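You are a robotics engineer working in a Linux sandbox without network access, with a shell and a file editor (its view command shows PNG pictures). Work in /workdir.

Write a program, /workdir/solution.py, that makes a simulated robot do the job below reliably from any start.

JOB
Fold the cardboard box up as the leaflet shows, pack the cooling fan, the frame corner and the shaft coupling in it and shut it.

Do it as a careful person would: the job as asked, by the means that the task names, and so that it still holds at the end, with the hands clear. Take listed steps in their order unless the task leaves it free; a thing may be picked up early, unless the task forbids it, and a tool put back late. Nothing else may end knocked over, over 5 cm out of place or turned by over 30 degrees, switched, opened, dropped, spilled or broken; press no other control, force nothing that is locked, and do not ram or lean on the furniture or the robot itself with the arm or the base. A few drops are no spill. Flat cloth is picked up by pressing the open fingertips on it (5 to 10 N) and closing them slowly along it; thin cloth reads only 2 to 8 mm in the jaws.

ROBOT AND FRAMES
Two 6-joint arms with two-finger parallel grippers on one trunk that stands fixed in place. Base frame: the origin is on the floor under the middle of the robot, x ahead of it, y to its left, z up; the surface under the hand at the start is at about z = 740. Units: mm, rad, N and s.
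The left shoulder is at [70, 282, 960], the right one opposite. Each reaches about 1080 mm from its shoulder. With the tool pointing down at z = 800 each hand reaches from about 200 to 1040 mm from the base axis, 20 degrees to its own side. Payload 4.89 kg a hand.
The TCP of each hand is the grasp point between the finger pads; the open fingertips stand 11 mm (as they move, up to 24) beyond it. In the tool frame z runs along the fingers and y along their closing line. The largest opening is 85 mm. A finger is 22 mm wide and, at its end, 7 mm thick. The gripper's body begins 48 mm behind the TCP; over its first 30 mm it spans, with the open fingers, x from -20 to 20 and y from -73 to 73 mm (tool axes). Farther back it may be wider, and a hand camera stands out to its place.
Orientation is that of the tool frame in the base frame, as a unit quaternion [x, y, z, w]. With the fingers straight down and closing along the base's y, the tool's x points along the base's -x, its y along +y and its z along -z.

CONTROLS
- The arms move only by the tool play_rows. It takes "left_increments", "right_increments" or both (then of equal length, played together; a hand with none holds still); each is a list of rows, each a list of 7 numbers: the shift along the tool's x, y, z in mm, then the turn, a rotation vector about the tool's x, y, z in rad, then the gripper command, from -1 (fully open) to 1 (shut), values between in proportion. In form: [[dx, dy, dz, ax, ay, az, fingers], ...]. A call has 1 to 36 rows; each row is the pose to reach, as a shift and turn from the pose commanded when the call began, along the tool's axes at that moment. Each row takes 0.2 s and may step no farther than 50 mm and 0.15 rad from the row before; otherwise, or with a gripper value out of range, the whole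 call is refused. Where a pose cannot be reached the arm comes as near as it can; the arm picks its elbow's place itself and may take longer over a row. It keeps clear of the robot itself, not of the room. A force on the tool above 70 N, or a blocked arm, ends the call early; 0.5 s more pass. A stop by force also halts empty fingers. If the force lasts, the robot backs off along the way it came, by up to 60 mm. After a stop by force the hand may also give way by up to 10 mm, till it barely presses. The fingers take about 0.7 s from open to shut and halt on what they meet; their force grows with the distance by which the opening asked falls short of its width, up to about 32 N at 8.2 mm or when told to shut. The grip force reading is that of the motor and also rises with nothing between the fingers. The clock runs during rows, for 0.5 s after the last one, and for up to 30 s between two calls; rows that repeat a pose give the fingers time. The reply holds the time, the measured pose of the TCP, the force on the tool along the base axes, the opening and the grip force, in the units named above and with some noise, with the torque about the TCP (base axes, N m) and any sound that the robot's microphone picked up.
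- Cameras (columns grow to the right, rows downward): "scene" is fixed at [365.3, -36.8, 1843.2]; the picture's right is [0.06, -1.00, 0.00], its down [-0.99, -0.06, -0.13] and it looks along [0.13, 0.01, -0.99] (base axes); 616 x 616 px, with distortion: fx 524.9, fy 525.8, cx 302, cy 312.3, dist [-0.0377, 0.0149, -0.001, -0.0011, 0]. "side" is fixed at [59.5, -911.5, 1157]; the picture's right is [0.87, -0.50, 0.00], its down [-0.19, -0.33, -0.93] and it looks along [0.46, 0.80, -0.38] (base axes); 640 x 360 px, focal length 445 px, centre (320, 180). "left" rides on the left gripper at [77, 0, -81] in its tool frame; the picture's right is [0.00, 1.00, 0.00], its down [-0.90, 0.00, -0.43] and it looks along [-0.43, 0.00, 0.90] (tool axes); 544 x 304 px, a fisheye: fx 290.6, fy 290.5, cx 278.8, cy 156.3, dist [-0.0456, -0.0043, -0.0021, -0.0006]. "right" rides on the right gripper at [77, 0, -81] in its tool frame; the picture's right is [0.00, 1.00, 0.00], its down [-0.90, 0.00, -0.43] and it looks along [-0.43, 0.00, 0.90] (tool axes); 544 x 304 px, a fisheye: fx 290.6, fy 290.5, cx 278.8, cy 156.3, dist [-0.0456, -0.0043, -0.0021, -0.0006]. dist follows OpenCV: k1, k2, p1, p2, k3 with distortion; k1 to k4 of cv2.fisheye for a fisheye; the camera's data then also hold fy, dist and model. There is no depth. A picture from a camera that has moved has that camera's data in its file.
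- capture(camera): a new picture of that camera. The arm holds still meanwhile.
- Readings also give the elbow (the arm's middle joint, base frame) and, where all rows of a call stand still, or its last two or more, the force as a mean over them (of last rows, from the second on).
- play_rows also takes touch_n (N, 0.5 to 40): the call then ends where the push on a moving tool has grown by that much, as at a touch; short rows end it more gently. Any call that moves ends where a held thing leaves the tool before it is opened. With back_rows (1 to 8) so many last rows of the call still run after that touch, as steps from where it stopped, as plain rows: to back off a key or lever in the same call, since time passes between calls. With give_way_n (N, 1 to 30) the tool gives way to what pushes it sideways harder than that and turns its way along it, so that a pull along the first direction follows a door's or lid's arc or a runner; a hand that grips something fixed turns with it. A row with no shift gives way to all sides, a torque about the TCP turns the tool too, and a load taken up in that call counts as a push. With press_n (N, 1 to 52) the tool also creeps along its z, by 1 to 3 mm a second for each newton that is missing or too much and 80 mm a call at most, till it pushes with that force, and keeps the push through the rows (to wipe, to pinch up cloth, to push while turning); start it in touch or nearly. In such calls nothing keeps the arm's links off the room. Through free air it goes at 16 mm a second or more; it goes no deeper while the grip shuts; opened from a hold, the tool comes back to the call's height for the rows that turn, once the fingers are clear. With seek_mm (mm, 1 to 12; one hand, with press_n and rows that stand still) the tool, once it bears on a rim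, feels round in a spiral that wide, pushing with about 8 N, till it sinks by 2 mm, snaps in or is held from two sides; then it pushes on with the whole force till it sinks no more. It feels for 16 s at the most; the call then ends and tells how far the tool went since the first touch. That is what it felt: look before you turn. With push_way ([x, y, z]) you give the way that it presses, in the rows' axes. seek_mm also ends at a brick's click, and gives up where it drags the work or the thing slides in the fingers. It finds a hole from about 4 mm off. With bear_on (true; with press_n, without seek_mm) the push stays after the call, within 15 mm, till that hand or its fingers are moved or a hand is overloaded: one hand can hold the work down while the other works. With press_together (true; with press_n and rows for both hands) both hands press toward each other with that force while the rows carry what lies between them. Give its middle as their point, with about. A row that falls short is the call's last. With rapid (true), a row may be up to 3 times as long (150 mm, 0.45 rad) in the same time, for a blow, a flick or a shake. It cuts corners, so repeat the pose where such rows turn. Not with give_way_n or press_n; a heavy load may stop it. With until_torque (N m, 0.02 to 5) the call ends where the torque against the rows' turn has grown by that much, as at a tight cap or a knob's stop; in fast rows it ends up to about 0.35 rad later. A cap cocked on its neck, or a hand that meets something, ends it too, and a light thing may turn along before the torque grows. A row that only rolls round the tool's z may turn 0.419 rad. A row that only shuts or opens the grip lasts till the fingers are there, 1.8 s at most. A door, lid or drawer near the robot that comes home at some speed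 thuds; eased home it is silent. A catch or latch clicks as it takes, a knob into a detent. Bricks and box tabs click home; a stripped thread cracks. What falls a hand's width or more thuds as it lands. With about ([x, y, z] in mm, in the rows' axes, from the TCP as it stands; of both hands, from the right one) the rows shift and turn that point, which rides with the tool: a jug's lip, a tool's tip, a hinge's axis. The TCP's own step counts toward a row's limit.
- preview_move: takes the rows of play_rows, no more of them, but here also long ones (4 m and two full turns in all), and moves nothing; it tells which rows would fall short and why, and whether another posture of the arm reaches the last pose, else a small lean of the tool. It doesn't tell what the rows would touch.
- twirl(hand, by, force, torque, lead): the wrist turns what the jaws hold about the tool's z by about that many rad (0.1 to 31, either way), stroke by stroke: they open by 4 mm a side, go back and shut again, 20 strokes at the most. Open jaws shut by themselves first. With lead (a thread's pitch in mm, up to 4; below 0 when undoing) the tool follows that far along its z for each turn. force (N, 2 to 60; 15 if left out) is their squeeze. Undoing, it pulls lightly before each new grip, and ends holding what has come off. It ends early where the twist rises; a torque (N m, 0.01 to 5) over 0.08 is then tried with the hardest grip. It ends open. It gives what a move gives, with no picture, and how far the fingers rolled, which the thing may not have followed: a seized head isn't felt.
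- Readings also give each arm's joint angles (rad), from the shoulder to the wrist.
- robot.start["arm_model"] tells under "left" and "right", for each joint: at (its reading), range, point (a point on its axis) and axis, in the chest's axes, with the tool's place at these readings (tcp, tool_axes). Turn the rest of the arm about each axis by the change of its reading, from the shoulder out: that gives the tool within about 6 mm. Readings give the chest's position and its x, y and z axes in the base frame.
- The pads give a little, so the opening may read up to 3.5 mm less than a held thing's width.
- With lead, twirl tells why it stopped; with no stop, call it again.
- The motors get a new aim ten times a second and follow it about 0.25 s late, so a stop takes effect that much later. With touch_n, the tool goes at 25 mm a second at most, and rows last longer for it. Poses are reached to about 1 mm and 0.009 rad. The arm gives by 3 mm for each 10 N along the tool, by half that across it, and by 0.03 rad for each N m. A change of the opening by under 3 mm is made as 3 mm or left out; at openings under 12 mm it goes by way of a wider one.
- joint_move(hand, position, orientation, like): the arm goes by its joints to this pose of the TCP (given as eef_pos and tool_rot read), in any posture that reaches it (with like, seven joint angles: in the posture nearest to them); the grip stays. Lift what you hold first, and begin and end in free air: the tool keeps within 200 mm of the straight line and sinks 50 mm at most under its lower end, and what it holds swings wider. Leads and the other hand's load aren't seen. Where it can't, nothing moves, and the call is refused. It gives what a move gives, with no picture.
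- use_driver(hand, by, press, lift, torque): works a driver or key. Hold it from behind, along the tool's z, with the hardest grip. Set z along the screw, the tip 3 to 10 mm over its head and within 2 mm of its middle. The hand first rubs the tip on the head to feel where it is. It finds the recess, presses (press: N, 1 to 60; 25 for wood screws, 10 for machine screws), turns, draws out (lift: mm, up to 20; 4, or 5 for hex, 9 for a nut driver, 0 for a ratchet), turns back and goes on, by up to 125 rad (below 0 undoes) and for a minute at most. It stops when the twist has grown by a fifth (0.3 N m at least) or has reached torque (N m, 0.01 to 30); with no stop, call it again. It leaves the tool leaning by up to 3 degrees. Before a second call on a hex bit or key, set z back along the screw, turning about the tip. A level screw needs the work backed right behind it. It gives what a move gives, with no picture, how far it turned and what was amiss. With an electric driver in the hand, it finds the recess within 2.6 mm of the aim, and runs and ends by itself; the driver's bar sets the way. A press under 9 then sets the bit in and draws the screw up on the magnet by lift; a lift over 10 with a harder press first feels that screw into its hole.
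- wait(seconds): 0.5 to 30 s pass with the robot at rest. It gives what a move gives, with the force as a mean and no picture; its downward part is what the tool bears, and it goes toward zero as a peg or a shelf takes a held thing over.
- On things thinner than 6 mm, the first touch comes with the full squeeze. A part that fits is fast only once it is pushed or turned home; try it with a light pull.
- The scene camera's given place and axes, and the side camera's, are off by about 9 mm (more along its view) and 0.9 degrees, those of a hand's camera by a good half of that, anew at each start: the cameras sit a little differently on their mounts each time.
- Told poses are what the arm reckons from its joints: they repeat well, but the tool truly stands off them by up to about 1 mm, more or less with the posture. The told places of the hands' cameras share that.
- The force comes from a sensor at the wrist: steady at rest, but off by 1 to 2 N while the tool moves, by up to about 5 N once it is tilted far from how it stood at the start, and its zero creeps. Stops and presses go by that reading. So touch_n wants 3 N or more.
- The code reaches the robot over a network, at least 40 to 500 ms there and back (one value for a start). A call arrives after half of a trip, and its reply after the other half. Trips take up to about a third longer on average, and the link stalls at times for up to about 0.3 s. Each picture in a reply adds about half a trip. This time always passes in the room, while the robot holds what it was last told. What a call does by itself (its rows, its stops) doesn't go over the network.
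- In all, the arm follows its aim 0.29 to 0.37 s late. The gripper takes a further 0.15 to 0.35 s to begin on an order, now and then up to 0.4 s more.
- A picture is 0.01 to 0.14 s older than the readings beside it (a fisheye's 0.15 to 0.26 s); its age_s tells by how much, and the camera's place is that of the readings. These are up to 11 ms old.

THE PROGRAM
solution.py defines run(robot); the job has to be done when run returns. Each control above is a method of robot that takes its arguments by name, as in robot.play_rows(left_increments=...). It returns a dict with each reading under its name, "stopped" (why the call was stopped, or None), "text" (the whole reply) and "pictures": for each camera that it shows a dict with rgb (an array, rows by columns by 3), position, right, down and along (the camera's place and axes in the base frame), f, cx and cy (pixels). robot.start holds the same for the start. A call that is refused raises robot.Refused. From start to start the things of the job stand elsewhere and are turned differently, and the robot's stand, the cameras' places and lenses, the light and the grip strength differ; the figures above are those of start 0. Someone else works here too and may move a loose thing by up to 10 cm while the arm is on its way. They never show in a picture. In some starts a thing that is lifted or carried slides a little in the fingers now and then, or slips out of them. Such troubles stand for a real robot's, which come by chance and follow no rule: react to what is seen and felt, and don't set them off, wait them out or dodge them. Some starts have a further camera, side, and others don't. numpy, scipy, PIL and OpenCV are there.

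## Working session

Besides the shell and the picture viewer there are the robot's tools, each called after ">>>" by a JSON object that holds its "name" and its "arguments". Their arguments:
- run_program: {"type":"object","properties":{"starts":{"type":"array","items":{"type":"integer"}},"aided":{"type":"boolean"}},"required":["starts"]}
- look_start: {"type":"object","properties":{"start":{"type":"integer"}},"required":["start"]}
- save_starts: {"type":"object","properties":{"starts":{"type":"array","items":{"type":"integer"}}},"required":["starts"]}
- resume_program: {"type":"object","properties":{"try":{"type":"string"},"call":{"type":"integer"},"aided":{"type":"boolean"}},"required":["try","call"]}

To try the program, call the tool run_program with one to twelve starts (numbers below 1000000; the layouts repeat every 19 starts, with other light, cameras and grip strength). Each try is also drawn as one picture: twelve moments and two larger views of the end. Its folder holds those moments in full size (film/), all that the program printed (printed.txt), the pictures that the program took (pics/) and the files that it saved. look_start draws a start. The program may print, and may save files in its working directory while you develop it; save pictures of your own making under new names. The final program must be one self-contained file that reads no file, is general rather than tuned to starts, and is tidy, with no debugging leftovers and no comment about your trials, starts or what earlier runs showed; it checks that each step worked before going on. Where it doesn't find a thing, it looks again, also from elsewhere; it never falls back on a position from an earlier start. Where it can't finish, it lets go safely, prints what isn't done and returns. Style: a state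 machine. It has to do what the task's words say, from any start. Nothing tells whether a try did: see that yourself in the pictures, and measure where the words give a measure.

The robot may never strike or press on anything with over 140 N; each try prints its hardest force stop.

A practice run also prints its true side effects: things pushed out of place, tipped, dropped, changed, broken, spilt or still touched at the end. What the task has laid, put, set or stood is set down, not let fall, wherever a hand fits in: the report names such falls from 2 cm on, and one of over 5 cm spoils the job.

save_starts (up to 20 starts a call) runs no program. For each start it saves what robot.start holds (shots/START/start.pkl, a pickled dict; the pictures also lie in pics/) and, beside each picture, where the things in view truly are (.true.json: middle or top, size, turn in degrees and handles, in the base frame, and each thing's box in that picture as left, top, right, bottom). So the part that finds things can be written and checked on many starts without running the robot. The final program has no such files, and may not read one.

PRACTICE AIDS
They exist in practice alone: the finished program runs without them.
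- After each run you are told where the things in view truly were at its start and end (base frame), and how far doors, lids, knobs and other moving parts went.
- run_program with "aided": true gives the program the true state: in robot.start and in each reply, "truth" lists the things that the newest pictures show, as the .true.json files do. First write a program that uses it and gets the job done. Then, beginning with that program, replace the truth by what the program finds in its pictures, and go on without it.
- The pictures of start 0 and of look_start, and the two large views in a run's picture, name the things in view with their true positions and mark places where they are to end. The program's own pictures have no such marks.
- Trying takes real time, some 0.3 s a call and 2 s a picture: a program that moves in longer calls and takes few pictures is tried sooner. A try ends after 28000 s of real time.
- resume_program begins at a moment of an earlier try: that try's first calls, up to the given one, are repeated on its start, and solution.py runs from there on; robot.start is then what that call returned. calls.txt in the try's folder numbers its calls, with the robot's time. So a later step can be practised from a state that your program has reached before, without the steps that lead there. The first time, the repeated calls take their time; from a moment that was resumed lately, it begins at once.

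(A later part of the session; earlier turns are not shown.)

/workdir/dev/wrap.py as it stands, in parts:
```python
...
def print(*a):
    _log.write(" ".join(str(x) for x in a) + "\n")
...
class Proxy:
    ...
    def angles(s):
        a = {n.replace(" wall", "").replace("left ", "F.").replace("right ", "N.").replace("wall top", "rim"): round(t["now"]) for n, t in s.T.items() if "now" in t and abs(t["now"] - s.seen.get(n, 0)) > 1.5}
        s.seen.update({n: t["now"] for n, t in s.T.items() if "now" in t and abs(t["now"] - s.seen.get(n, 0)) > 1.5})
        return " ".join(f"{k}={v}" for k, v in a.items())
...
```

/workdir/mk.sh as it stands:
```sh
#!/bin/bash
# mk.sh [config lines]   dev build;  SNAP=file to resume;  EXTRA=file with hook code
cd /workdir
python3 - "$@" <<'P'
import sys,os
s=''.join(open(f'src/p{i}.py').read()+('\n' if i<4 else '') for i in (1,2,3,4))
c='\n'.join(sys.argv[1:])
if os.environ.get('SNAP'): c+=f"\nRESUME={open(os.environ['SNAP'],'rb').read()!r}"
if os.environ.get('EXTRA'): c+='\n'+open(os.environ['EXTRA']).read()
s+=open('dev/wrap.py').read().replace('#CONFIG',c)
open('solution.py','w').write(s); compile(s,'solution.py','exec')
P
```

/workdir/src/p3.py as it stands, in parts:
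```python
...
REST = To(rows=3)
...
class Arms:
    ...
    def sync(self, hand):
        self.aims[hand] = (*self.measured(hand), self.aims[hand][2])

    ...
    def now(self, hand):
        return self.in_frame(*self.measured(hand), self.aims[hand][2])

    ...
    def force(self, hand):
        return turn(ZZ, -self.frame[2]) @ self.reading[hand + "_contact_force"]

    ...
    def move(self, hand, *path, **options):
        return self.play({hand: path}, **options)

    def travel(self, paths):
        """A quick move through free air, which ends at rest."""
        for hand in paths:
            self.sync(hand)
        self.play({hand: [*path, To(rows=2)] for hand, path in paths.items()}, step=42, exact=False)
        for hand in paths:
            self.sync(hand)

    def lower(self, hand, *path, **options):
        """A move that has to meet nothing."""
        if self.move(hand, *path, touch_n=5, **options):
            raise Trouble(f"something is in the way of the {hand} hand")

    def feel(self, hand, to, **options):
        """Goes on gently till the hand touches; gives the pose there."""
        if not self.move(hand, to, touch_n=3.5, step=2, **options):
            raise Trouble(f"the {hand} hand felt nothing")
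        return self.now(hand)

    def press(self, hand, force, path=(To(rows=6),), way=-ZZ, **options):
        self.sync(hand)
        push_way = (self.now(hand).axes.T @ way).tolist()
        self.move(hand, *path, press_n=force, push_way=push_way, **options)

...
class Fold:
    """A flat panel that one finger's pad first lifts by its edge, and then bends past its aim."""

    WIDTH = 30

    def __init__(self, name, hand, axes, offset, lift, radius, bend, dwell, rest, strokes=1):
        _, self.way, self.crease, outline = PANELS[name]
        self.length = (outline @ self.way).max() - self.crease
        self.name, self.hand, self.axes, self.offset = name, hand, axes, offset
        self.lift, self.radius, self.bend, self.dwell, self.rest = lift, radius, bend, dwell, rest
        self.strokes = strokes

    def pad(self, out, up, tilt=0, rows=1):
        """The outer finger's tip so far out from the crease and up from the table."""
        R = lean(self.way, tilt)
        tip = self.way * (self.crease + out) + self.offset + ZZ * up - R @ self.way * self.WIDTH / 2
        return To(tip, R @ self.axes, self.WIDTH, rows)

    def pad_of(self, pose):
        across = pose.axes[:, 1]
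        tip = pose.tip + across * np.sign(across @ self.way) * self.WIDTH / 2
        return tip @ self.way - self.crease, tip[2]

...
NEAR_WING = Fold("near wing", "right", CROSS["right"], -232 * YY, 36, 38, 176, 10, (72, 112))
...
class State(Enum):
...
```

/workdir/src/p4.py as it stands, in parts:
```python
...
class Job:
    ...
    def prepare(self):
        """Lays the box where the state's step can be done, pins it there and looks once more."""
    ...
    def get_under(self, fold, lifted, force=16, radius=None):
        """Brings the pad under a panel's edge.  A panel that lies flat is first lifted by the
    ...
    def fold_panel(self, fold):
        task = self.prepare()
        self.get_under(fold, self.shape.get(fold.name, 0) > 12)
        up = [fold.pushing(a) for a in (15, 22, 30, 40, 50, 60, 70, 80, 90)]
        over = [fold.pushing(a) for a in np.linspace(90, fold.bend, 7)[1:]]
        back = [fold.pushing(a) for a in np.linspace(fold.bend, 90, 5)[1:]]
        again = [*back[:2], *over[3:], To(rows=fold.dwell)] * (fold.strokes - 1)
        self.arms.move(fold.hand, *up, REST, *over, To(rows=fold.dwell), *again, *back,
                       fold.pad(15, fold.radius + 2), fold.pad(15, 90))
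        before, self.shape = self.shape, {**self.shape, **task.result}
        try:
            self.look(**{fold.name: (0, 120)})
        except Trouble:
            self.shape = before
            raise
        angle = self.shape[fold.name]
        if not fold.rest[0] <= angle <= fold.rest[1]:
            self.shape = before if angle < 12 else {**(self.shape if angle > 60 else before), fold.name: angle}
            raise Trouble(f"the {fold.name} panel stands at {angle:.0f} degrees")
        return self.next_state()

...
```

View /workdir/tmp/a.png

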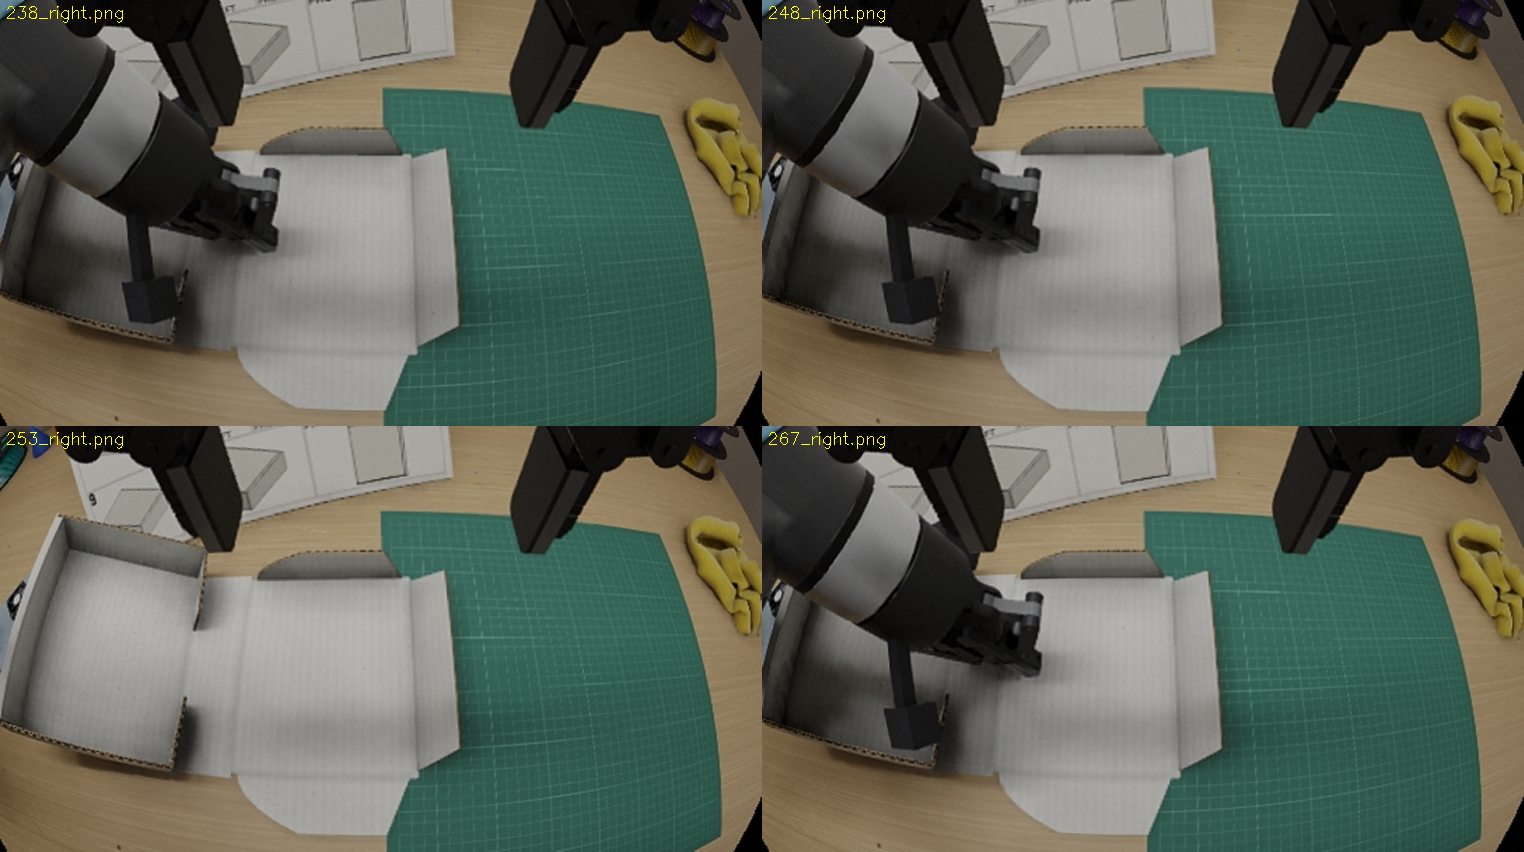

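```bash
cd /workdir; cat > dev/x10.py <<'P'
def HOOK(job, state):
    if state is not State.NEAR_WING: return
    fold, arms = NEAR_WING, job.arms
    job.prepare()
    hand, length = fold.hand, fold.length
    arms.travel({hand: [fold.pad(length + 7, 110, 8), fold.pad(length + 7, 48, 8)]})
    for dz in DZ:
        arms.lower(hand, fold.pad(length + 7, 8, 8))
        table = fold.pad_of(arms.feel(hand, fold.pad(length + 7, -7, 8)))[1]
        f0 = arms.force(hand)
        arms.press(hand, 16, [fold.pad(length + 4, table + dz, 8), REST], way=-fold.way)
        out, up = fold.pad_of(arms.now(hand))
        print(f"TEST dz {dz} table {table:.2f} f0 {f0[2]:.1f} -> out {out - length:.1f} up {up:.2f} F {arms.force(hand)}", PX.angles())
        arms.move(hand, fold.pad(length + 8, up + 1, 8), fold.pad(length + 8, 10, 8))
        arms.sync(hand)
    raise Exception("done")
P
SNAP=runs/059_start115/snap_212_NEAR_WING.b64 EXTRA=dev/x10.py ./mk.sh "DZ=[0]*5+[-1]*5+[0.5]*4+[1]*4+[-0.5]*4+[-1.5]*3" 
```

```text
(no output)
```

>>> {"name": "resume_program", "arguments": {"try": "059_start115", "call": 212, "aided": true}}

```text
start 115: the program ran to its end; ended at 714 s after 107 calls; force stops 0; side effects: spares lid is still touched; picture: runs/060_start115/film.png
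truly, at the start (base frame, mm): cardboard box middle [445.0, -116.0, 741.0], turned -160.0 degrees; cooling fan middle [613.0, 142.0, 758.0], turned -131.0 degrees; cardboard box inside top [446.0, -117.0, 743.0], turned -160.0 degrees; frame corner middle [554.0, 204.0, 762.0], turned -145.0 degrees; shaft coupling middle [496.0, 266.0, 763.0], turned -137.0 degrees; cardboard box back wall middle [483.0, -218.0, 741.0], turned to -0.0 degrees (shut 90.0, open 0.0); cardboard box left back ear middle [599.0, -174.0, 741.0], turned to 0.0 degrees (shut 90.0, open 0.0); cardboard box lid middle [518.0, -316.0, 741.0], turned to 0.0 degrees (shut 90.0, open 0.0); cardboard box left lid wing middle [626.0, -280.0, 741.0], turned to 0.0 degrees (shut 90.0, open 0.0); cardboard box left side middle [562.0, -73.0, 741.0], turned to 0.0 degrees (shut 90.0, open 0.0); spares board middle [554.0, 204.0, 744.0], turned -137.0 degrees; cardboard box right back ear middle [366.0, -259.0, 741.0], turned to 0.0 degrees (shut 90.0, open 0.0); cardboard box right lid wing middle [413.0, -358.0, 741.0], turned to 0.0 degrees (shut 90.0, open 0.0); cardboard box leaflet middle [807.0, -177.0, 873.0], turned -74.0 degrees; cardboard box right side middle [329.0, -158.0, 741.0], turned to 0.0 degrees (shut 90.0, open 0.0); cardboard box lid flap middle [552.0, -409.0, 741.0], turned to 0.0 degrees (shut 90.0, open 0.0)
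truly, at the end (base frame, mm): cardboard box middle [542.0, -68.0, 782.0], turned 180.0 degrees; cooling fan middle [613.0, 142.0, 758.0], turned -131.0 degrees; cardboard box inside top [542.0, -70.0, 782.0], turned 180.0 degrees; frame corner middle [554.0, 204.0, 762.0], turned -145.0 degrees; shaft coupling middle [496.0, 266.0, 763.0], turned -137.0 degrees; cardboard box right lid wing middle [429.0, -274.0, 742.0], turned to 0.5 degrees (shut 90.0, open 0.0); cardboard box back wall middle [542.0, -167.0, 741.0], turned to 29.4 degrees (shut 90.0, open 0.0); cardboard box lid middle [542.0, -271.0, 741.0], turned to 0.2 degrees (shut 90.0, open 0.0); cardboard box left back ear middle [610.0, -152.0, 766.0], turned to 84.3 degrees (shut 90.0, open 0.0); cardboard box right back ear middle [474.0, -153.0, 766.0], turned to 83.9 degrees (shut 90.0, open 0.0); cardboard box left lid wing middle [633.0, -274.0, 763.0], turned to 93.5 degrees (shut 90.0, open 0.0); cardboard box lid flap middle [542.0, -361.0, 760.0], turned to 53.6 degrees (shut 90.0, open 0.0); cardboard box left side middle [639.0, -82.0, 806.0], turned to 89.6 degrees (shut 90.0, open 0.0); cardboard box right side middle [445.0, -82.0, 806.0], turned to 89.3 degrees (shut 90.0, open 0.0); cardboard box inner wall middle [542.0, -17.0, 843.0], turned to 91.0 degrees (shut 90.0, open 0.0); cardboard box wall top middle [542.0, -27.0, 868.0], turned to 88.3 degrees (shut 90.0, open 0.0)
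truly, parts that move: cardboard box back wall turns from 90 (shut) to 0 (open) degrees: -0 at the start, -0.2 to 83.1 on the way, 29.4 at the end; cardboard box left back ear turns from 90 (shut) to 0 (open) degrees: 0 at the start, -57 to 156.1 on the way, 84.3 at the end; cardboard box lid turns from 90 (shut) to 0 (open) degrees: 0 at the start, -1.3 to 0.2 on the way, 0.2 at the end; cardboard box left lid wing turns from 90 (shut) to 0 (open) degrees: 0 at the start, 0 to 93.8 on the way, 93.5 at the end; cardboard box left side turns from 90 (shut) to 0 (open) degrees: 0 at the start, 0 to 152.6 on the way, 89.6 at the end; cardboard box right back ear turns from 90 (shut) to 0 (open) degrees: 0 at the start, -52.7 to 156.2 on the way, 83.9 at the end; cardboard box right lid wing turns from 90 (shut) to 0 (open) degrees: 0 at the start, 0 to 1.9 on the way, 0.5 at the end; cardboard box right side turns from 90 (shut) to 0 (open) degrees: 0 at the start, 0 to 150.9 on the way, 89.3 at the end
```

```bash
cd /workdir; cut -c1-220 runs/060_start115/log.txt | head -40
```

```text
== NEAR_WING #0 546s pics 0 rim=88 front=90 N.front ear=90 inner=91 F.front ear=90 N.side=89 lid flap=54 F.side=90 F.lid wing=94
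  #6 558s fit r q0.89 [89.] [541.1 -55.6  -0.3] moved [ 1.2 -0.9 -0.3] err [ 1.1 10.4 -0.3]  back=29 F.back ear=85 N.back ear=84 0.2s
TEST dz 0 table 0.66 f0 2.2 -> out -1.7 up 0.55 F [-12.6  -1.4   3.2] 
TEST dz 0 table 0.71 f0 2.5 -> out -1.9 up 0.40 F [-13.5  -2.2   3.7] 
TEST dz 0 table 0.68 f0 2.9 -> out -2.3 up 0.50 F [-14.7  -2.3   3.7] 
TEST dz 0 table 0.63 f0 2.6 -> out -2.1 up 0.40 F [-13.1  -1.6   3.3] 
TEST dz 0 table 0.95 f0 2.8 -> out -2.0 up 0.58 F [-11.1   0.1   2.9] 
TEST dz -1 table 0.73 f0 2.9 -> out -2.0 up 0.38 F [-10.4  -2.    6.9] 
TEST dz -1 table 0.77 f0 2.2 -> out -2.2 up 0.40 F [-11.7   0.1   5.6] 
TEST dz -1 table 0.58 f0 3.2 -> out -2.4 up 0.55 F [-12.1  -1.6   5.7] 
TEST dz -1 table 0.68 f0 2.8 -> out -2.6 up 0.55 F [-13.4  -1.4   6.5] 
TEST dz -1 table 1.25 f0 1.0 -> out -2.6 up 0.45 F [-13.3  -1.6   6.3] 
TEST dz 0.5 table 0.58 f0 2.7 -> out -3.3 up 0.58 F [-15.8  -2.3   4. ] 
TEST dz 0.5 table 1.25 f0 1.0 -> out -3.3 up 0.66 F [-15.   -1.3   3.7] 
TEST dz 0.5 table 0.91 f0 1.4 -> out -3.6 up 0.50 F [-15.1   0.4   3. ] N.lid wing=2
TEST dz 0.5 table 0.95 f0 1.0 -> out -3.3 up 0.38 F [-15.8  -1.3   3.8] 
TEST dz 1 table 0.58 f0 3.1 -> out -3.6 up 0.71 F [-16.7  -0.8   1.7] 
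TEST dz 1 table 1.05 f0 1.2 -> out -3.4 up 0.48 F [-15.9  -1.8   2.4] 
TEST dz 1 table 0.79 f0 3.0 -> out -3.9 up 0.66 F [-17.1  -0.2   1.1] 
TEST dz 1 table 1.01 f0 0.6 -> out -3.6 up 0.55 F [-15.7  -2.3   2.5] 
TEST dz -0.5 table 0.83 f0 0.9 -> out -3.4 up 0.50 F [-13.2  -1.    6. ] 
TEST dz -0.5 table 0.88 f0 1.0 -> out -3.4 up 0.63 F [-12.1  -0.9   5.8] 
TEST dz -0.5 table 1.05 f0 1.0 -> out -3.4 up 0.63 F [-12.1   0.3   5.8] 
TEST dz -0.5 table 0.98 f0 0.9 -> out -3.4 up 0.65 F [-11.2   0.9   5. ] 
TEST dz -1.5 table 0.91 f0 0.7 -> out -3.0 up 0.43 F [-8.8 -0.5  8.1] 
TEST dz -1.5 table 1.08 f0 1.2 -> out -3.5 up 0.41 F [-10.7  -2.    8.9] 
TEST dz -1.5 table 0.86 f0 0.8 -> out -3.3 up 0.55 F [-8.8 -0.3  8.1] 
Traceback (most recent call last):
  File "solution.py", line 1741, in run
    try: job.run()
         ~~~~~~~^^
  File "solution.py", line 1013, in run
    self.state = self.steps[self.state]()
                 ~~~~~~~~~~~~~~~~~~~~~~^^
  File "solution.py", line 1737, in f
    if HOOK: HOOK(job, state)
             ~~~~^^^^^^^^^^^^
  File "solution.py", line 1654, in HOOK
    raise Exception("done")
Exception: done
```

```bash
cd /workdir; python3 - <<'P'
def sub(f,a,b):
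    s=open(f).read(); assert s.count(a)==1,(f,a); open(f,'w').write(s.replace(a,b))
sub('src/p4.py','self.get_under(fold, self.shape.get(fold.name, 0) > 12)','self.get_under(fold, self.shape.get(fold.name, 0) >= fold.RAISED)')
sub('src/p4.py','''            self.shape = before if angle < 12 else {**(self.shape if angle > 60 else before), fold.name: angle}
''','''            if angle < 60:
                self.shape = before if angle < fold.RAISED else {**before, fold.name: angle}
''')
sub('src/p3.py','    WIDTH = 30\n','    WIDTH, RAISED = 30, 25\n')
P
awk '/^== PACK/{n++} n>=2 && n<=3' runs/059_start114/log.txt | cut -c1-170; echo; awk '/^== PACK/{n++} n>=2 && n<=3' runs/059_start116/log.txt | grep -v "^    #" | cut -c1-170;  head -14 runs/059_start118/log.txt | cut -c1-170
```

```text
== PACK #243 585s pics 45 
    #244 588s L [529.1 210.5 231.6] F[-0.3  0.5  0.2] w85    
  sight shaft coupling left 0.63 [579.2 126.7] 0 
  sight frame corner left 0.68 [597.2 210.7] -18 
    #246 590s L [551.  210.7 155.1] F[-0.4  0.3 -0.3] w85    
  sight frame corner left 0.65 [597.2 210.7] -18 
    #248 593s L [-0.3 -0.3 90. ] F[0.7 0.1 0.3] w68    
    #249 597s L [-0.6  0.4 16. ] F[0.1 0.  0.1] w68    
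    #250 599s L [-0.4 -0.7  8.2] F[ 0.2 -0.2  1.4] w68 stopped in row 6 (left hand): touch   
    #251 601s L [ 0.1  0.7 19.2] F[ 0.4 -0.2 -0.7] w50    
    #252 603s L [ 0.4  0.9 18.2] F[ 0.6 -0.   0.8] w6    
    #253 604s L [ 0.2  0.3 90.3] F[ 0.2  0.3 -1. ] w6    
    #254 608s L [-3.1 -3.2 90.8] F[-0.3  0.4  0.2] w6    
  #255 608s fit r q0.69 [69.] [550.  -63.9  -0.8] moved [-2.6 -1.2  0.9]    0.2s
  #255 608s fit r q0.71 [71.] [550.  -63.9  -0.9] moved [-2.7 -1.2  3.8]    0.1s
    #256 612s L [-2.5 -3.5 32.8] F[ 0.2  0.2 -0.1] w6 stopped in row 2 (left hand): touch   
PACK: something is in the way of the frame corner
    #257 613s L [ -49.7 -278.1   33.1] F[0.4 0.2 0.3] w6    
    #258 616s L [ 0.3 -0.4 91.3] F[ 0.3  0.1 -1.2] w6    
    #259 620s L [ 0.8  0.4 26.1] F[ 0.2 -0.3  0. ] w6    
    #260 622s L [ 0.7  0.3 18.3] F[0.1 0.4 1.4] w6 stopped in row 7 (left hand): touch   
    #261 624s L [ 0.7  0.2 18.5] F[-0.3  0.1  0.1] w20    
    #262 626s L [ -0.3  -0.6 109.9] F[-0.1  0.  -0.5] w20    
    #263 628s L [ 42.7 274.6 160. ] F[-0.3  0.4 -0.3] w20 R [ -37.6 -253.7  284.2] F[ 0.5 -0.7 -0.1] w85    
    #264 631s L [-40.5  90.4 234.3] F[ 0.3  0.7 -0.1] w85 R [ -39.6 -255.3  235.1] F[ 0.1 -0.3  0.8] w85    
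  #266 631s fit l+r q0.73 [71. 74.] [551.7 -63.5  -1.4] moved [ 1.7  0.4 -0.6]    0.2s
  #266 631s fit l+r q0.74 [71. 76.] [551.8 -63.3  -1.5] moved [ 1.8 -3.4  2.4]  {'far wing': 93}  0.2s
== PACK #266 631s pics 50 
    #267 634s L [501.2 -63.7 170.1] F[-0.1  0.6  0.2] w85    
    #269 637s L [529.6 211.3 229.7] F[-0.4  0.5 -0.5] w85    
  sight shaft coupling left 0.74 [579.2 126.7] 0 
  sight frame corner left 0.62 [628.7 192.7] 3 
    #271 639s L [581.8 192.3 155.3] F[-0.5  0.5 -0.4] w85    
  sight frame corner left 0.63 [628.7 192.7] -3 
    #273 643s L [ 0.7  0.4 90.3] F[ 0.8 -0.4 -0.1] w68    
    #274 646s L [ 0.6 -0.2 15.8] F[0.4 0.  0.4] w68    
    #275 648s L [ 0.4 -0.6  8.1] F[ 0.3 -0.3  0.7] w68 stopped in row 7 (left hand): touch   
    #276 650s L [-0.6 -0.5 18.9] F[0.6 0.6 0.1] w50    
    #277 652s L [-0.1  0.4 18.3] F[-0.1  0.4  1.1] w6    
    #278 654s L [-0.2  0.9 89.2] F[ 0.4 -0.7 -0.7] w6    
    #279 658s L [-2.3 -4.6 88.8] F[ 0.4  0.5 -0.3] w6    
  #280 658s fit r q0.68 [68.] [550.3 -63.3  -1. ] moved [-1.5 -0.   0.5]    0.1s
  #280 658s fit r q0.68 [68.] [550.4 -63.3  -1. ] moved [-1.4 -0.   3.5]    0.1s
    #281 662s L [-1.8 -4.2 23.6] F[-0.2  0.4 -0.1] w6    
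    #282 664s L [-1.7 -4.2 13.6] F[-0.8  0.3  0.7] w6 stopped in row 8 (left hand): touch   
    #283 666s L [-1.7 -4.2 13.7] F[-0.5  0.4  0.1] w20    
    #284 668s L [ -2.1  -3.8 109.5] F[ 0.3  0.  -0.2] w20    
    #285 670s L [498.9 -63.2 170.2] F[ 0.3  0.3 -0.3] w85    

== PACK #224 532s pics 40 
  sight shaft coupling left 0.38 [469.8 244.9] 0 
  sight frame corner left 0.66 [549.3 210.4] -33 
  sight frame corner left 0.61 [549.3 210.4] -33 
PACK: the frame corner is not in the left hand
  #237 555s fit l+r q0.86 [85. 87.] [ 575.  -189.4    1.1] moved [-1.3 -0.4  0.6]    0.2s
== PACK #237 555s pics 44 
  sight shaft coupling left 0.38 [469.8 244.9] 0 
  sight frame corner left 0.59 [615.3 187.9] -36 
  sight frame corner left 0.59 [615.3 186.4] -36 
  #251 580s fit r q0.80 [80.] [ 575.  -189.2    1.1] moved [-0.   0.2 -0. ]    0.2s
== SURVEY #0 0s pics 0 
    #1 2s L [572.4 211.3 309.9] F[ 0.1 -0.7 -0.6] w85 R [ 562.4 -245.9  310. ] F[-1.6 -0.4  0.4] w85    
SURVEY: no blank is seen lying with its front to the left
== SURVEY #2 2s pics 1 
    #3 4s L [482.  211.7 310.2] F[ 0.8 -0.7 -0.6] w85 R [ 471.7 -245.4  309.8] F[-1.2 -0.7  0.8] w85    
    #5 8s L [-22.4  86.9 234.9] F[-0.3 -0.3 -0.1] w85 R [ -22.4 -157.9  235.7] F[ 0.  -0.9  0.7] w85    
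    #8 14s L [-23.2 152.9 235.4] F[ 0.1 -0.7 -0.3] w85 R [ -22.7 -222.5  234.6] F[-0.1  0.1 -0.8] w85    
    #11 17s L [-40.6 120.5 235.2] F[-0.2  0.  -0.1] w85 R [ -40.6 -190.2  234.8] F[-0.6 -1.3  0.3] w85    
  #13 17s fit l+r+l+r+l+r q0.99 [100.  99. 100.  99. 100.  99.] [ 481.8 -260.2  -20.5] moved [ 1.8 -4.2  0.5]    0.3s
== FAR_SIDE #13 17s pics 8 
    #15 21s L [ 0.4 49.2 71.6] F[-0.3  0.2 -1.5] w0    
    #16 24s L [-0.  49.3 16.4] F[-0.2  0.2 -1.8] w0    
    #17 27s L [-0.2 49.5  4.8] F[ 0.  -0.1 -0.4] w0 stopped in row 9 (left hand): touch   
    #18 29s L [ 0.  49.6  3.5] F[-12.5   2.2  44.3] w0    
```

```bash
cd /workdir; ./mk.sh "VERBOSE=2"; cp -r src bak/src_061; sed -n '/def fold_panel/,/def fold_ears/p' src/p4.py
```

```text
    def fold_panel(self, fold):
        task = self.prepare()
        self.get_under(fold, self.shape.get(fold.name, 0) >= fold.RAISED)
        up = [fold.pushing(a) for a in (15, 22, 30, 40, 50, 60, 70, 80, 90)]
        over = [fold.pushing(a) for a in np.linspace(90, fold.bend, 7)[1:]]
        back = [fold.pushing(a) for a in np.linspace(fold.bend, 90, 5)[1:]]
        again = [*back[:2], *over[3:], To(rows=fold.dwell)] * (fold.strokes - 1)
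        self.arms.move(fold.hand, *up, REST, *over, To(rows=fold.dwell), *again, *back,
                       fold.pad(15, fold.radius + 2), fold.pad(15, 90))
        before, self.shape = self.shape, {**self.shape, **task.result}
        try:
            self.look(**{fold.name: (0, 120)})
        except Trouble:
            self.shape = before
            raise
        angle = self.shape[fold.name]
        if not fold.rest[0] <= angle <= fold.rest[1]:
            if angle < 60:
                self.shape = before if angle < fold.RAISED else {**before, fold.name: angle}
            raise Trouble(f"the {fold.name} panel stands at {angle:.0f} degrees")
        return self.next_state()

    def fold_ears(self, hand, end):
```

>>> {"name": "run_program", "arguments": {"starts": [210,211,212,213,214,215,216,217,218,219,220,221]}}

```text
start 210: the program ran to its end; ended at 803 s after 314 calls; force stops 0; side effects: none; picture: runs/061_start210/film.png
truly, at the start (base frame, mm): cardboard box middle [445.0, -116.0, 741.0], turned -160.0 degrees; cooling fan middle [613.0, 142.0, 758.0], turned -131.0 degrees; cardboard box inside top [446.0, -117.0, 743.0], turned -160.0 degrees; frame corner middle [554.0, 204.0, 762.0], turned -145.0 degrees; shaft coupling middle [496.0, 266.0, 763.0], turned -137.0 degrees; cardboard box leaflet middle [807.0, -177.0, 873.0], turned -74.0 degrees; cardboard box left lid wing middle [626.0, -280.0, 741.0], turned to 0.0 degrees (shut 90.0, open 0.0); cardboard box left back ear middle [599.0, -174.0, 741.0], turned to 0.0 degrees (shut 90.0, open 0.0); cardboard box lid middle [518.0, -316.0, 741.0], turned to 0.0 degrees (shut 90.0, open 0.0); cardboard box back wall middle [483.0, -218.0, 741.0], turned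 to -0.0 degrees (shut 90.0, open 0.0); cardboard box left side middle [562.0, -73.0, 741.0], turned to 0.0 degrees (shut 90.0, open 0.0); cardboard box lid flap middle [552.0, -409.0, 741.0], turned to 0.0 degrees (shut 90.0, open 0.0); spares board middle [554.0, 204.0, 744.0], turned -137.0 degrees; cardboard box right lid wing middle [413.0, -358.0, 741.0], turned to 0.0 degrees (shut 90.0, open 0.0); cardboard box left front ear middle [525.0, 28.0, 741.0], turned to -0.0 degrees (shut 90.0, open 0.0); cardboard box right back ear middle [366.0, -259.0, 741.0], turned to 0.0 degrees (shut 90.0, open 0.0)
truly, at the end (base frame, mm): cardboard box middle [540.0, -49.0, 741.0], turned 179.0 degrees; cooling fan middle [593.0, -53.0, 753.0], turned -91.0 degrees; cardboard box inside top [540.0, -50.0, 743.0], turned 179.0 degrees; frame corner middle [538.0, -71.0, 757.0], turned -92.0 degrees; shaft coupling middle [488.0, -52.0, 758.0], turned -136.0 degrees; cardboard box wall top middle [541.0, 30.0, 797.0], turned to 85.3 degrees (shut 90.0, open 0.0); cardboard box lid middle [540.0, -56.0, 799.0], turned to 90.6 degrees (shut 90.0, open 0.0); cardboard box lid flap middle [541.0, 22.0, 778.0], turned to 88.9 degrees (shut 90.0, open 0.0); cardboard box right front ear middle [474.0, 31.0, 769.0], turned to 89.6 degrees (shut 90.0, open 0.0); cardboard box inner wall middle [541.0, 26.0, 770.0], turned to 93.9 degrees (shut 90.0, open 0.0); cardboard box front wall middle [541.0, 33.0, 769.0], turned to 89.5 degrees (shut 90.0, open 0.0); cardboard box right lid wing middle [449.0, -51.0, 778.0], turned to 92.6 degrees (shut 90.0, open 0.0); cardboard box right side middle [444.0, -48.0, 769.0], turned to 89.4 degrees (shut 90.0, open 0.0); cardboard box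 left front ear middle [609.0, 29.0, 769.0], turned to 89.6 degrees (shut 90.0, open 0.0); cardboard box left lid wing middle [631.0, -53.0, 778.0], turned to 93.0 degrees (shut 90.0, open 0.0); cardboard box left side middle [637.0, -49.0, 769.0], turned to 89.6 degrees (shut 90.0, open 0.0)
truly, parts that move: cardboard box left lid wing turns from 90 (shut) to 0 (open) degrees: 0 at the start, 0 to 93.9 on the way, 93 at the end; cardboard box left back ear turns from 90 (shut) to 0 (open) degrees: 0 at the start, -59.6 to 156.3 on the way, 89.5 at the end; cardboard box lid turns from 90 (shut) to 0 (open) degrees: 0 at the start, -1.4 to 90.6 on the way, 90.6 at the end; cardboard box back wall turns from 90 (shut) to 0 (open) degrees: -0 at the start, -0 to 90.4 on the way, 87.6 at the end; cardboard box left side turns from 90 (shut) to 0 (open) degrees: 0 at the start, 0 to 153.6 on the way, 89.6 at the end; cardboard box lid flap turns from 90 (shut) to 0 (open) degrees: 0 at the start, 0 to 107.8 on the way, 88.9 at the end; cardboard box right lid wing turns from 90 (shut) to 0 (open) degrees: 0 at the start, 0 to 93.6 on the way, 92.6 at the end; cardboard box left front ear turns from 90 (shut) to 0 (open) degrees: -0 at the start, -59.6 to 157.4 on the way, 89.6 at the end

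start 211: the program ran to its end; ended at 697 s after 292 calls; force stops 0; side effects: none; picture: runs/061_start211/film.png
truly, at the start (base frame, mm): cardboard box middle [429.0, -149.0, 741.0], turned -154.0 degrees; cooling fan middle [625.0, 177.0, 758.0], turned -108.0 degrees; cardboard box inside top [430.0, -151.0, 743.0], turned -154.0 degrees; frame corner middle [547.0, 212.0, 762.0], turned -122.0 degrees; shaft coupling middle [470.0, 247.0, 763.0], turned -114.0 degrees; cardboard box left back ear middle [588.0, -190.0, 741.0], turned to 0.0 degrees (shut 90.0, open 0.0); cardboard box left side middle [540.0, -94.0, 741.0], turned to 0.0 degrees (shut 90.0, open 0.0); cardboard box left lid wing middle [627.0, -293.0, 741.0], turned to 0.0 degrees (shut 90.0, open 0.0); cardboard box back wall middle [478.0, -247.0, 741.0], turned to -0.0 degrees (shut 90.0, open 0.0); cardboard box lid middle [524.0, -340.0, 741.0], turned to 0.0 degrees (shut 90.0, open 0.0); spares board middle [547.0, 212.0, 744.0], turned -114.0 degrees; cardboard box left front ear middle [492.0, 2.0, 741.0], turned to -0.0 degrees (shut 90.0, open 0.0); cardboard box leaflet middle [846.0, -54.0, 873.0], turned -102.0 degrees; cardboard box right back ear middle [366.0, -301.0, 741.0], turned to 0.0 degrees (shut 90.0, open 0.0); cardboard box lid flap middle [568.0, -429.0, 741.0], turned to 0.0 degrees (shut 90.0, open 0.0); cardboard box front wall middle [380.0, -51.0, 741.0], turned to -0.0 degrees (shut 90.0, open 0.0)
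truly, at the end (base frame, mm): cardboard box middle [576.0, -188.0, 741.0], turned -179.0 degrees; cooling fan middle [627.0, -191.0, 753.0], turned -92.0 degrees; cardboard box inside top [576.0, -189.0, 743.0], turned -179.0 degrees; frame corner middle [576.0, -209.0, 757.0], turned -90.0 degrees; shaft coupling middle [525.0, -192.0, 758.0], turned -114.0 degrees; cardboard box wall top middle [575.0, -109.0, 796.0], turned to 92.3 degrees (shut 90.0, open 0.0); cardboard box lid middle [576.0, -195.0, 797.0], turned to 92.0 degrees (shut 90.0, open 0.0); cardboard box lid flap middle [576.0, -117.0, 774.0], turned to 87.7 degrees (shut 90.0, open 0.0); cardboard box right front ear middle [508.0, -110.0, 769.0], turned to 89.6 degrees (shut 90.0, open 0.0); cardboard box front wall middle [575.0, -106.0, 769.0], turned to 89.5 degrees (shut 90.0, open 0.0); cardboard box inner wall middle [575.0, -113.0, 769.0], turned to 87.0 degrees (shut 90.0, open 0.0); cardboard box right lid wing middle [485.0, -192.0, 776.0], turned to 92.3 degrees (shut 90.0, open 0.0); cardboard box left front ear middle [643.0, -108.0, 769.0], turned to 89.6 degrees (shut 90.0, open 0.0); cardboard box right side middle [480.0, -189.0, 769.0], turned to 89.7 degrees (shut 90.0, open 0.0); cardboard box left lid wing middle [667.0, -190.0, 776.0], turned to 92.7 degrees (shut 90.0, open 0.0); cardboard box left side middle [673.0, -186.0, 769.0], turned to 89.9 degrees (shut 90.0, open 0.0)
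truly, parts that move: cardboard box left back ear turns from 90 (shut) to 0 (open) degrees: 0 at the start, -59.4 to 157.4 on the way, 89.5 at the end; cardboard box left side turns from 90 (shut) to 0 (open) degrees: 0 at the start, 0 to 153.4 on the way, 89.9 at the end; cardboard box left lid wing turns from 90 (shut) to 0 (open) degrees: 0 at the start, 0 to 93.8 on the way, 92.7 at the end; cardboard box back wall turns from 90 (shut) to 0 (open) degrees: -0 at the start, -0.2 to 90.5 on the way, 87.7 at the end; cardboard box lid turns from 90 (shut) to 0 (open) degrees: 0 at the start, -0.9 to 92 on the way, 92 at the end; cardboard box left front ear turns from 90 (shut) to 0 (open) degrees: -0 at the start, -59.4 to 157.4 on the way, 89.6 at the end; cardboard box right back ear turns from 90 (shut) to 0 (open) degrees: 0 at the start, -52.4 to 157.4 on the way, 89.5 at the end; cardboard box lid flap turns from 90 (shut) to 0 (open) degrees: 0 at the start, 0 to 108.2 on the way, 87.7 at the end

start 212: the program ran to its end; ended at 771 s after 313 calls; force stops 0; side effects: none; picture: runs/061_start212/film.png
truly, at the start (base frame, mm): cardboard box middle [506.0, -252.0, 741.0], turned -158.0 degrees; cooling fan middle [593.0, 83.0, 758.0], turned -142.0 degrees; cardboard box inside top [507.0, -254.0, 743.0], turned -158.0 degrees; frame corner middle [549.0, 156.0, 762.0], turned -156.0 degrees; shaft coupling middle [504.0, 228.0, 763.0], turned -148.0 degrees; spares board middle [549.0, 156.0, 744.0], turned -148.0 degrees; cardboard box leaflet middle [810.0, -258.0, 873.0], turned -84.0 degrees; cardboard box left lid wing middle [692.0, -411.0, 741.0], turned to 0.0 degrees (shut 90.0, open 0.0); cardboard box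 left back ear middle [661.0, -306.0, 741.0], turned to 0.0 degrees (shut 90.0, open 0.0); cardboard box back wall middle [547.0, -354.0, 741.0], turned to -0.0 degrees (shut 90.0, open 0.0); cardboard box lid middle [585.0, -450.0, 741.0], turned to 0.0 degrees (shut 90.0, open 0.0); cardboard box left side middle [622.0, -206.0, 741.0], turned to 0.0 degrees (shut 90.0, open 0.0); cardboard box lid flap middle [622.0, -542.0, 741.0], turned to 0.0 degrees (shut 90.0, open 0.0); cardboard box right lid wing middle [481.0, -495.0, 741.0], turned to 0.0 degrees (shut 90.0, open 0.0); cardboard box right back ear middle [431.0, -398.0, 741.0], turned to 0.0 degrees (shut 90.0, open 0.0); cardboard box right side middle [391.0, -298.0, 741.0], turned to 0.0 degrees (shut 90.0, open 0.0)
truly, at the end (base frame, mm): cardboard box middle [570.0, -221.0, 741.0], turned 179.0 degrees; cooling fan middle [622.0, -226.0, 753.0], turned -92.0 degrees; cardboard box inside top [570.0, -223.0, 743.0], turned 179.0 degrees; frame corner middle [571.0, -243.0, 757.0], turned -91.0 degrees; shaft coupling middle [517.0, -223.0, 758.0], turned -150.0 degrees; cardboard box wall top middle [571.0, -142.0, 797.0], turned to 89.1 degrees (shut 90.0, open 0.0); cardboard box lid middle [570.0, -228.0, 797.0], turned to 92.0 degrees (shut 90.0, open 0.0); cardboard box lid flap middle [571.0, -151.0, 774.0], turned to 87.8 degrees (shut 90.0, open 0.0); cardboard box right front ear middle [504.0, -142.0, 769.0], turned to 89.6 degrees (shut 90.0, open 0.0); cardboard box inner wall middle [571.0, -146.0, 770.0], turned to 90.2 degrees (shut 90.0, open 0.0); cardboard box front wall middle [571.0, -139.0, 769.0], turned to 89.5 degrees (shut 90.0, open 0.0); cardboard box right lid wing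 middle [479.0, -224.0, 776.0], turned to 92.1 degrees (shut 90.0, open 0.0); cardboard box right side middle [474.0, -220.0, 769.0], turned to 89.6 degrees (shut 90.0, open 0.0); cardboard box left front ear middle [638.0, -143.0, 769.0], turned to 89.6 degrees (shut 90.0, open 0.0); cardboard box left lid wing middle [661.0, -225.0, 776.0], turned to 92.9 degrees (shut 90.0, open 0.0); cardboard box left side middle [667.0, -222.0, 769.0], turned to 90.0 degrees (shut 90.0, open 0.0)
truly, parts that move: cardboard box left lid wing turns from 90 (shut) to 0 (open) degrees: 0 at the start, 0 to 94 on the way, 92.9 at the end; cardboard box left back ear turns from 90 (shut) to 0 (open) degrees: 0 at the start, -58.3 to 156.3 on the way, 89.5 at the end; cardboard box back wall turns from 90 (shut) to 0 (open) degrees: -0 at the start, -0.1 to 90.5 on the way, 87.7 at the end; cardboard box lid turns from 90 (shut) to 0 (open) degrees: 0 at the start, -1.3 to 92 on the way, 92 at the end; cardboard box left side turns from 90 (shut) to 0 (open) degrees: 0 at the start, 0 to 153.1 on the way, 90 at the end; cardboard box lid flap turns from 90 (shut) to 0 (open) degrees: 0 at the start, 0 to 102.8 on the way, 87.8 at the end; cardboard box right lid wing turns from 90 (shut) to 0 (open) degrees: 0 at the start, 0 to 93.2 on the way, 92.1 at the end; cardboard box right back ear turns from 90 (shut) to 0 (open) degrees: 0 at the start, -52.6 to 156.7 on the way, 89.5 at the end

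start 213: the program ran to its end; ended at 747 s after 287 calls; force stops 0; side effects: none; picture: runs/061_start213/film.png
truly, at the start (base frame, mm): cardboard box middle [482.0, -260.0, 741.0], turned 160.0 degrees; cooling fan middle [554.0, 134.0, 758.0], turned 171.0 degrees; cardboard box inside top [482.0, -261.0, 743.0], turned 160.0 degrees; frame corner middle [575.0, 216.0, 762.0], turned 157.0 degrees; shaft coupling middle [597.0, 299.0, 763.0], turned 165.0 degrees; spares board middle [575.0, 216.0, 744.0], turned 165.0 degrees; cardboard box left front ear middle [636.0, -202.0, 741.0], turned to -0.0 degrees (shut 90.0, open 0.0); cardboard box front wall middle [521.0, -157.0, 741.0], turned to -0.0 degrees (shut 90.0, open 0.0); cardboard box wall top middle [531.0, -128.0, 741.0], turned to -0.0 degrees (shut 90.0, open 0.0); cardboard box inner wall middle [542.0, -100.0, 741.0], turned to 0.0 degrees (shut 90.0, open 0.0); cardboard box left side middle [599.0, -303.0, 741.0], turned to -0.0 degrees (shut 90.0, open 0.0); cardboard box leaflet middle [891.0, -212.0, 873.0], turned -101.0 degrees; cardboard box left back ear middle [561.0, -404.0, 741.0], turned to 0.0 degrees (shut 90.0, open 0.0); cardboard box right front ear middle [404.0, -116.0, 741.0], turned to -0.0 degrees (shut 90.0, open 0.0); cardboard box back wall middle [444.0, -362.0, 741.0], turned to -0.0 degrees (shut 90.0, open 0.0); cardboard box right side middle [366.0, -216.0, 741.0], turned to -0.0 degrees (shut 90.0, open 0.0)
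truly, at the end (base frame, mm): cardboard box middle [578.0, -224.0, 741.0], turned 179.0 degrees; cooling fan middle [631.0, -226.0, 753.0], turned 89.0 degrees; cardboard box inside top [578.0, -226.0, 743.0], turned 179.0 degrees; frame corner middle [582.0, -207.0, 757.0], turned 89.0 degrees; shaft coupling middle [525.0, -227.0, 758.0], turned 163.0 degrees; cardboard box wall top middle [579.0, -145.0, 797.0], turned to 86.0 degrees (shut 90.0, open 0.0); cardboard box lid middle [578.0, -231.0, 797.0], turned to 91.8 degrees (shut 90.0, open 0.0); cardboard box lid flap middle [579.0, -154.0, 775.0], turned to 87.9 degrees (shut 90.0, open 0.0); cardboard box right front ear middle [512.0, -145.0, 769.0], turned to 89.6 degrees (shut 90.0, open 0.0); cardboard box inner wall middle [579.0, -149.0, 770.0], turned to 93.2 degrees (shut 90.0, open 0.0); cardboard box front wall middle [579.0, -142.0, 769.0], turned to 89.5 degrees (shut 90.0, open 0.0); cardboard box right lid wing middle [487.0, -226.0, 776.0], turned to 92.5 degrees (shut 90.0, open 0.0); cardboard box left front ear middle [646.0, -146.0, 769.0], turned to 89.6 degrees (shut 90.0, open 0.0); cardboard box right side middle [482.0, -223.0, 769.0], turned to 89.6 degrees (shut 90.0, open 0.0); cardboard box left lid wing middle [669.0, -228.0, 776.0], turned to 92.8 degrees (shut 90.0, open 0.0); cardboard box left side middle [675.0, -225.0, 769.0], turned to 89.7 degrees (shut 90.0, open 0.0)
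truly, parts that move: cardboard box left front ear turns from 90 (shut) to 0 (open) degrees: -0 at the start, -62.1 to 157.6 on the way, 89.6 at the end; cardboard box front wall turns from 90 (shut) to 0 (open) degrees: -0 at the start, -0 to 90.4 on the way, 89.5 at the end; cardboard box wall top turns from 90 (shut) to 0 (open) degrees: -0 at the start, -0 to 98 on the way, 86 at the end; cardboard box inner wall turns from 90 (shut) to 0 (open) degrees: 0 at the start, 0 to 108.8 on the way, 93.2 at the end; cardboard box left side turns from 90 (shut) to 0 (open) degrees: -0 at the start, -0 to 154.4 on the way, 89.7 at the end; cardboard box left back ear turns from 90 (shut) to 0 (open) degrees: 0 at the start, -62 to 156.9 on the way, 89.5 at the end; cardboard box right front ear turns from 90 (shut) to 0 (open) degrees: -0 at the start, -51.5 to 157.3 on the way, 89.6 at the end; cardboard box back wall turns from 90 (shut) to 0 (open) degrees: -0 at the start, -0 to 90.4 on the way, 87.7 at the end

start 214: the program ran to its end; ended at 741 s after 293 calls; force stops 0; side effects: none; picture: runs/061_start214/film.png
truly, at the start (base frame, mm): cardboard box middle [472.0, -186.0, 741.0], turned 174.0 degrees; cooling fan middle [669.0, 101.0, 758.0], turned -134.0 degrees; cardboard box inside top [472.0, -188.0, 743.0], turned 174.0 degrees; frame corner middle [613.0, 166.0, 762.0], turned -148.0 degrees; shaft coupling middle [558.0, 231.0, 763.0], turned -140.0 degrees; cardboard box leaflet middle [812.0, -261.0, 873.0], turned -103.0 degrees; cardboard box left back ear middle [584.0, -307.0, 741.0], turned to 0.0 degrees (shut 90.0, open 0.0); cardboard box left side middle [596.0, -200.0, 741.0], turned to 0.0 degrees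 (shut 90.0, open 0.0); cardboard box left lid wing middle [561.0, -414.0, 741.0], turned to 0.0 degrees (shut 90.0, open 0.0); spares board middle [613.0, 166.0, 744.0], turned -140.0 degrees; cardboard box back wall middle [460.0, -294.0, 741.0], turned to -0.0 degrees (shut 90.0, open 0.0); cardboard box left front ear middle [608.0, -93.0, 741.0], turned to -0.0 degrees (shut 90.0, open 0.0); cardboard box lid middle [449.0, -398.0, 741.0], turned to 0.0 degrees (shut 90.0, open 0.0); cardboard box inner wall middle [492.0, -16.0, 741.0], turned to 0.0 degrees (shut 90.0, open 0.0); cardboard box front wall middle [485.0, -77.0, 741.0], turned to -0.0 degrees (shut 90.0, open 0.0); cardboard box wall top middle [488.0, -47.0, 741.0], turned to -0.0 degrees (shut 90.0, open 0.0)
truly, at the end (base frame, mm): cardboard box middle [539.0, -48.0, 741.0], turned 180.0 degrees; cooling fan middle [590.0, -51.0, 753.0], turned -90.0 degrees; cardboard box inside top [539.0, -50.0, 743.0], turned 180.0 degrees; frame corner middle [538.0, -69.0, 757.0], turned -91.0 degrees; shaft coupling middle [488.0, -51.0, 758.0], turned -139.0 degrees; cardboard box wall top middle [540.0, 30.0, 797.0], turned to 88.7 degrees (shut 90.0, open 0.0); cardboard box lid middle [539.0, -55.0, 798.0], turned to 91.3 degrees (shut 90.0, open 0.0); cardboard box lid flap middle [540.0, 22.0, 776.0], turned to 88.4 degrees (shut 90.0, open 0.0); cardboard box right front ear middle [472.0, 31.0, 769.0], turned to 89.6 degrees (shut 90.0, open 0.0); cardboard box inner wall middle [540.0, 27.0, 770.0], turned to 90.5 degrees (shut 90.0, open 0.0); cardboard box front wall middle [540.0, 34.0, 769.0], turned to 89.5 degrees (shut 90.0, open 0.0); cardboard box right lid wing middle [448.0,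 -51.0, 777.0], turned to 92.2 degrees (shut 90.0, open 0.0); cardboard box right side middle [443.0, -48.0, 769.0], turned to 89.5 degrees (shut 90.0, open 0.0); cardboard box left front ear middle [607.0, 30.0, 769.0], turned to 89.6 degrees (shut 90.0, open 0.0); cardboard box left lid wing middle [630.0, -52.0, 777.0], turned to 93.0 degrees (shut 90.0, open 0.0); cardboard box left side middle [636.0, -49.0, 769.0], turned to 89.8 degrees (shut 90.0, open 0.0)
truly, parts that move: cardboard box left back ear turns from 90 (shut) to 0 (open) degrees: 0 at the start, -57.3 to 156.3 on the way, 89.5 at the end; cardboard box left side turns from 90 (shut) to 0 (open) degrees: 0 at the start, 0 to 152.7 on the way, 89.8 at the end; cardboard box left lid wing turns from 90 (shut) to 0 (open) degrees: 0 at the start, 0 to 93.9 on the way, 93 at the end; cardboard box back wall turns from 90 (shut) to 0 (open) degrees: -0 at the start, -0.3 to 90.5 on the way, 87.6 at the end; cardboard box left front ear turns from 90 (shut) to 0 (open) degrees: -0 at the start, -57.3 to 157.2 on the way, 89.6 at the end; cardboard box lid turns from 90 (shut) to 0 (open) degrees: 0 at the start, -1.1 to 91.3 on the way, 91.3 at the end; cardboard box inner wall turns from 90 (shut) to 0 (open) degrees: 0 at the start, 0 to 109.3 on the way, 90.5 at the end; cardboard box front wall turns from 90 (shut) to 0 (open) degrees: -0 at the start, -0 to 90.4 on the way, 89.5 at the end

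start 215: the program ran to its end; ended at 709 s after 296 calls; force stops 0; side effects: none; picture: runs/061_start215/film.png
truly, at the start (base frame, mm): cardboard box middle [456.0, -87.0, 741.0], turned 150.0 degrees; cooling fan middle [491.0, 194.0, 758.0], turned -150.0 degrees; cardboard box inside top [456.0, -88.0, 743.0], turned 150.0 degrees; frame corner middle [455.0, 271.0, 762.0], turned -164.0 degrees; shaft coupling middle [420.0, 348.0, 763.0], turned -156.0 degrees; cardboard box front wall middle [511.0, 8.0, 741.0], turned to -0.0 degrees (shut 90.0, open 0.0); cardboard box wall top middle [526.0, 34.0, 741.0], turned to -0.0 degrees (shut 90.0, open 0.0); cardboard box left front ear middle [618.0, -56.0, 741.0], turned to -0.0 degrees (shut 90.0, open 0.0); cardboard box inner wall middle [542.0, 61.0, 741.0], turned to 0.0 degrees (shut 90.0, open 0.0); cardboard box left side middle [564.0, -149.0, 741.0], turned to -0.0 degrees (shut 90.0, open 0.0); cardboard box leaflet middle [809.0, -44.0, 873.0], turned -96.0 degrees; cardboard box right front ear middle [403.0, 68.0, 741.0], turned to -0.0 degrees (shut 90.0, open 0.0); spares board middle [455.0, 271.0, 744.0], turned -156.0 degrees; cardboard box right side middle [349.0, -25.0, 741.0], turned to 0.0 degrees (shut 90.0, open 0.0); cardboard box back wall middle [402.0, -182.0, 741.0], turned to -0.0 degrees (shut 90.0, open 0.0); cardboard box left back ear middle [510.0, -242.0, 741.0], turned to 0.0 degrees (shut 90.0, open 0.0)
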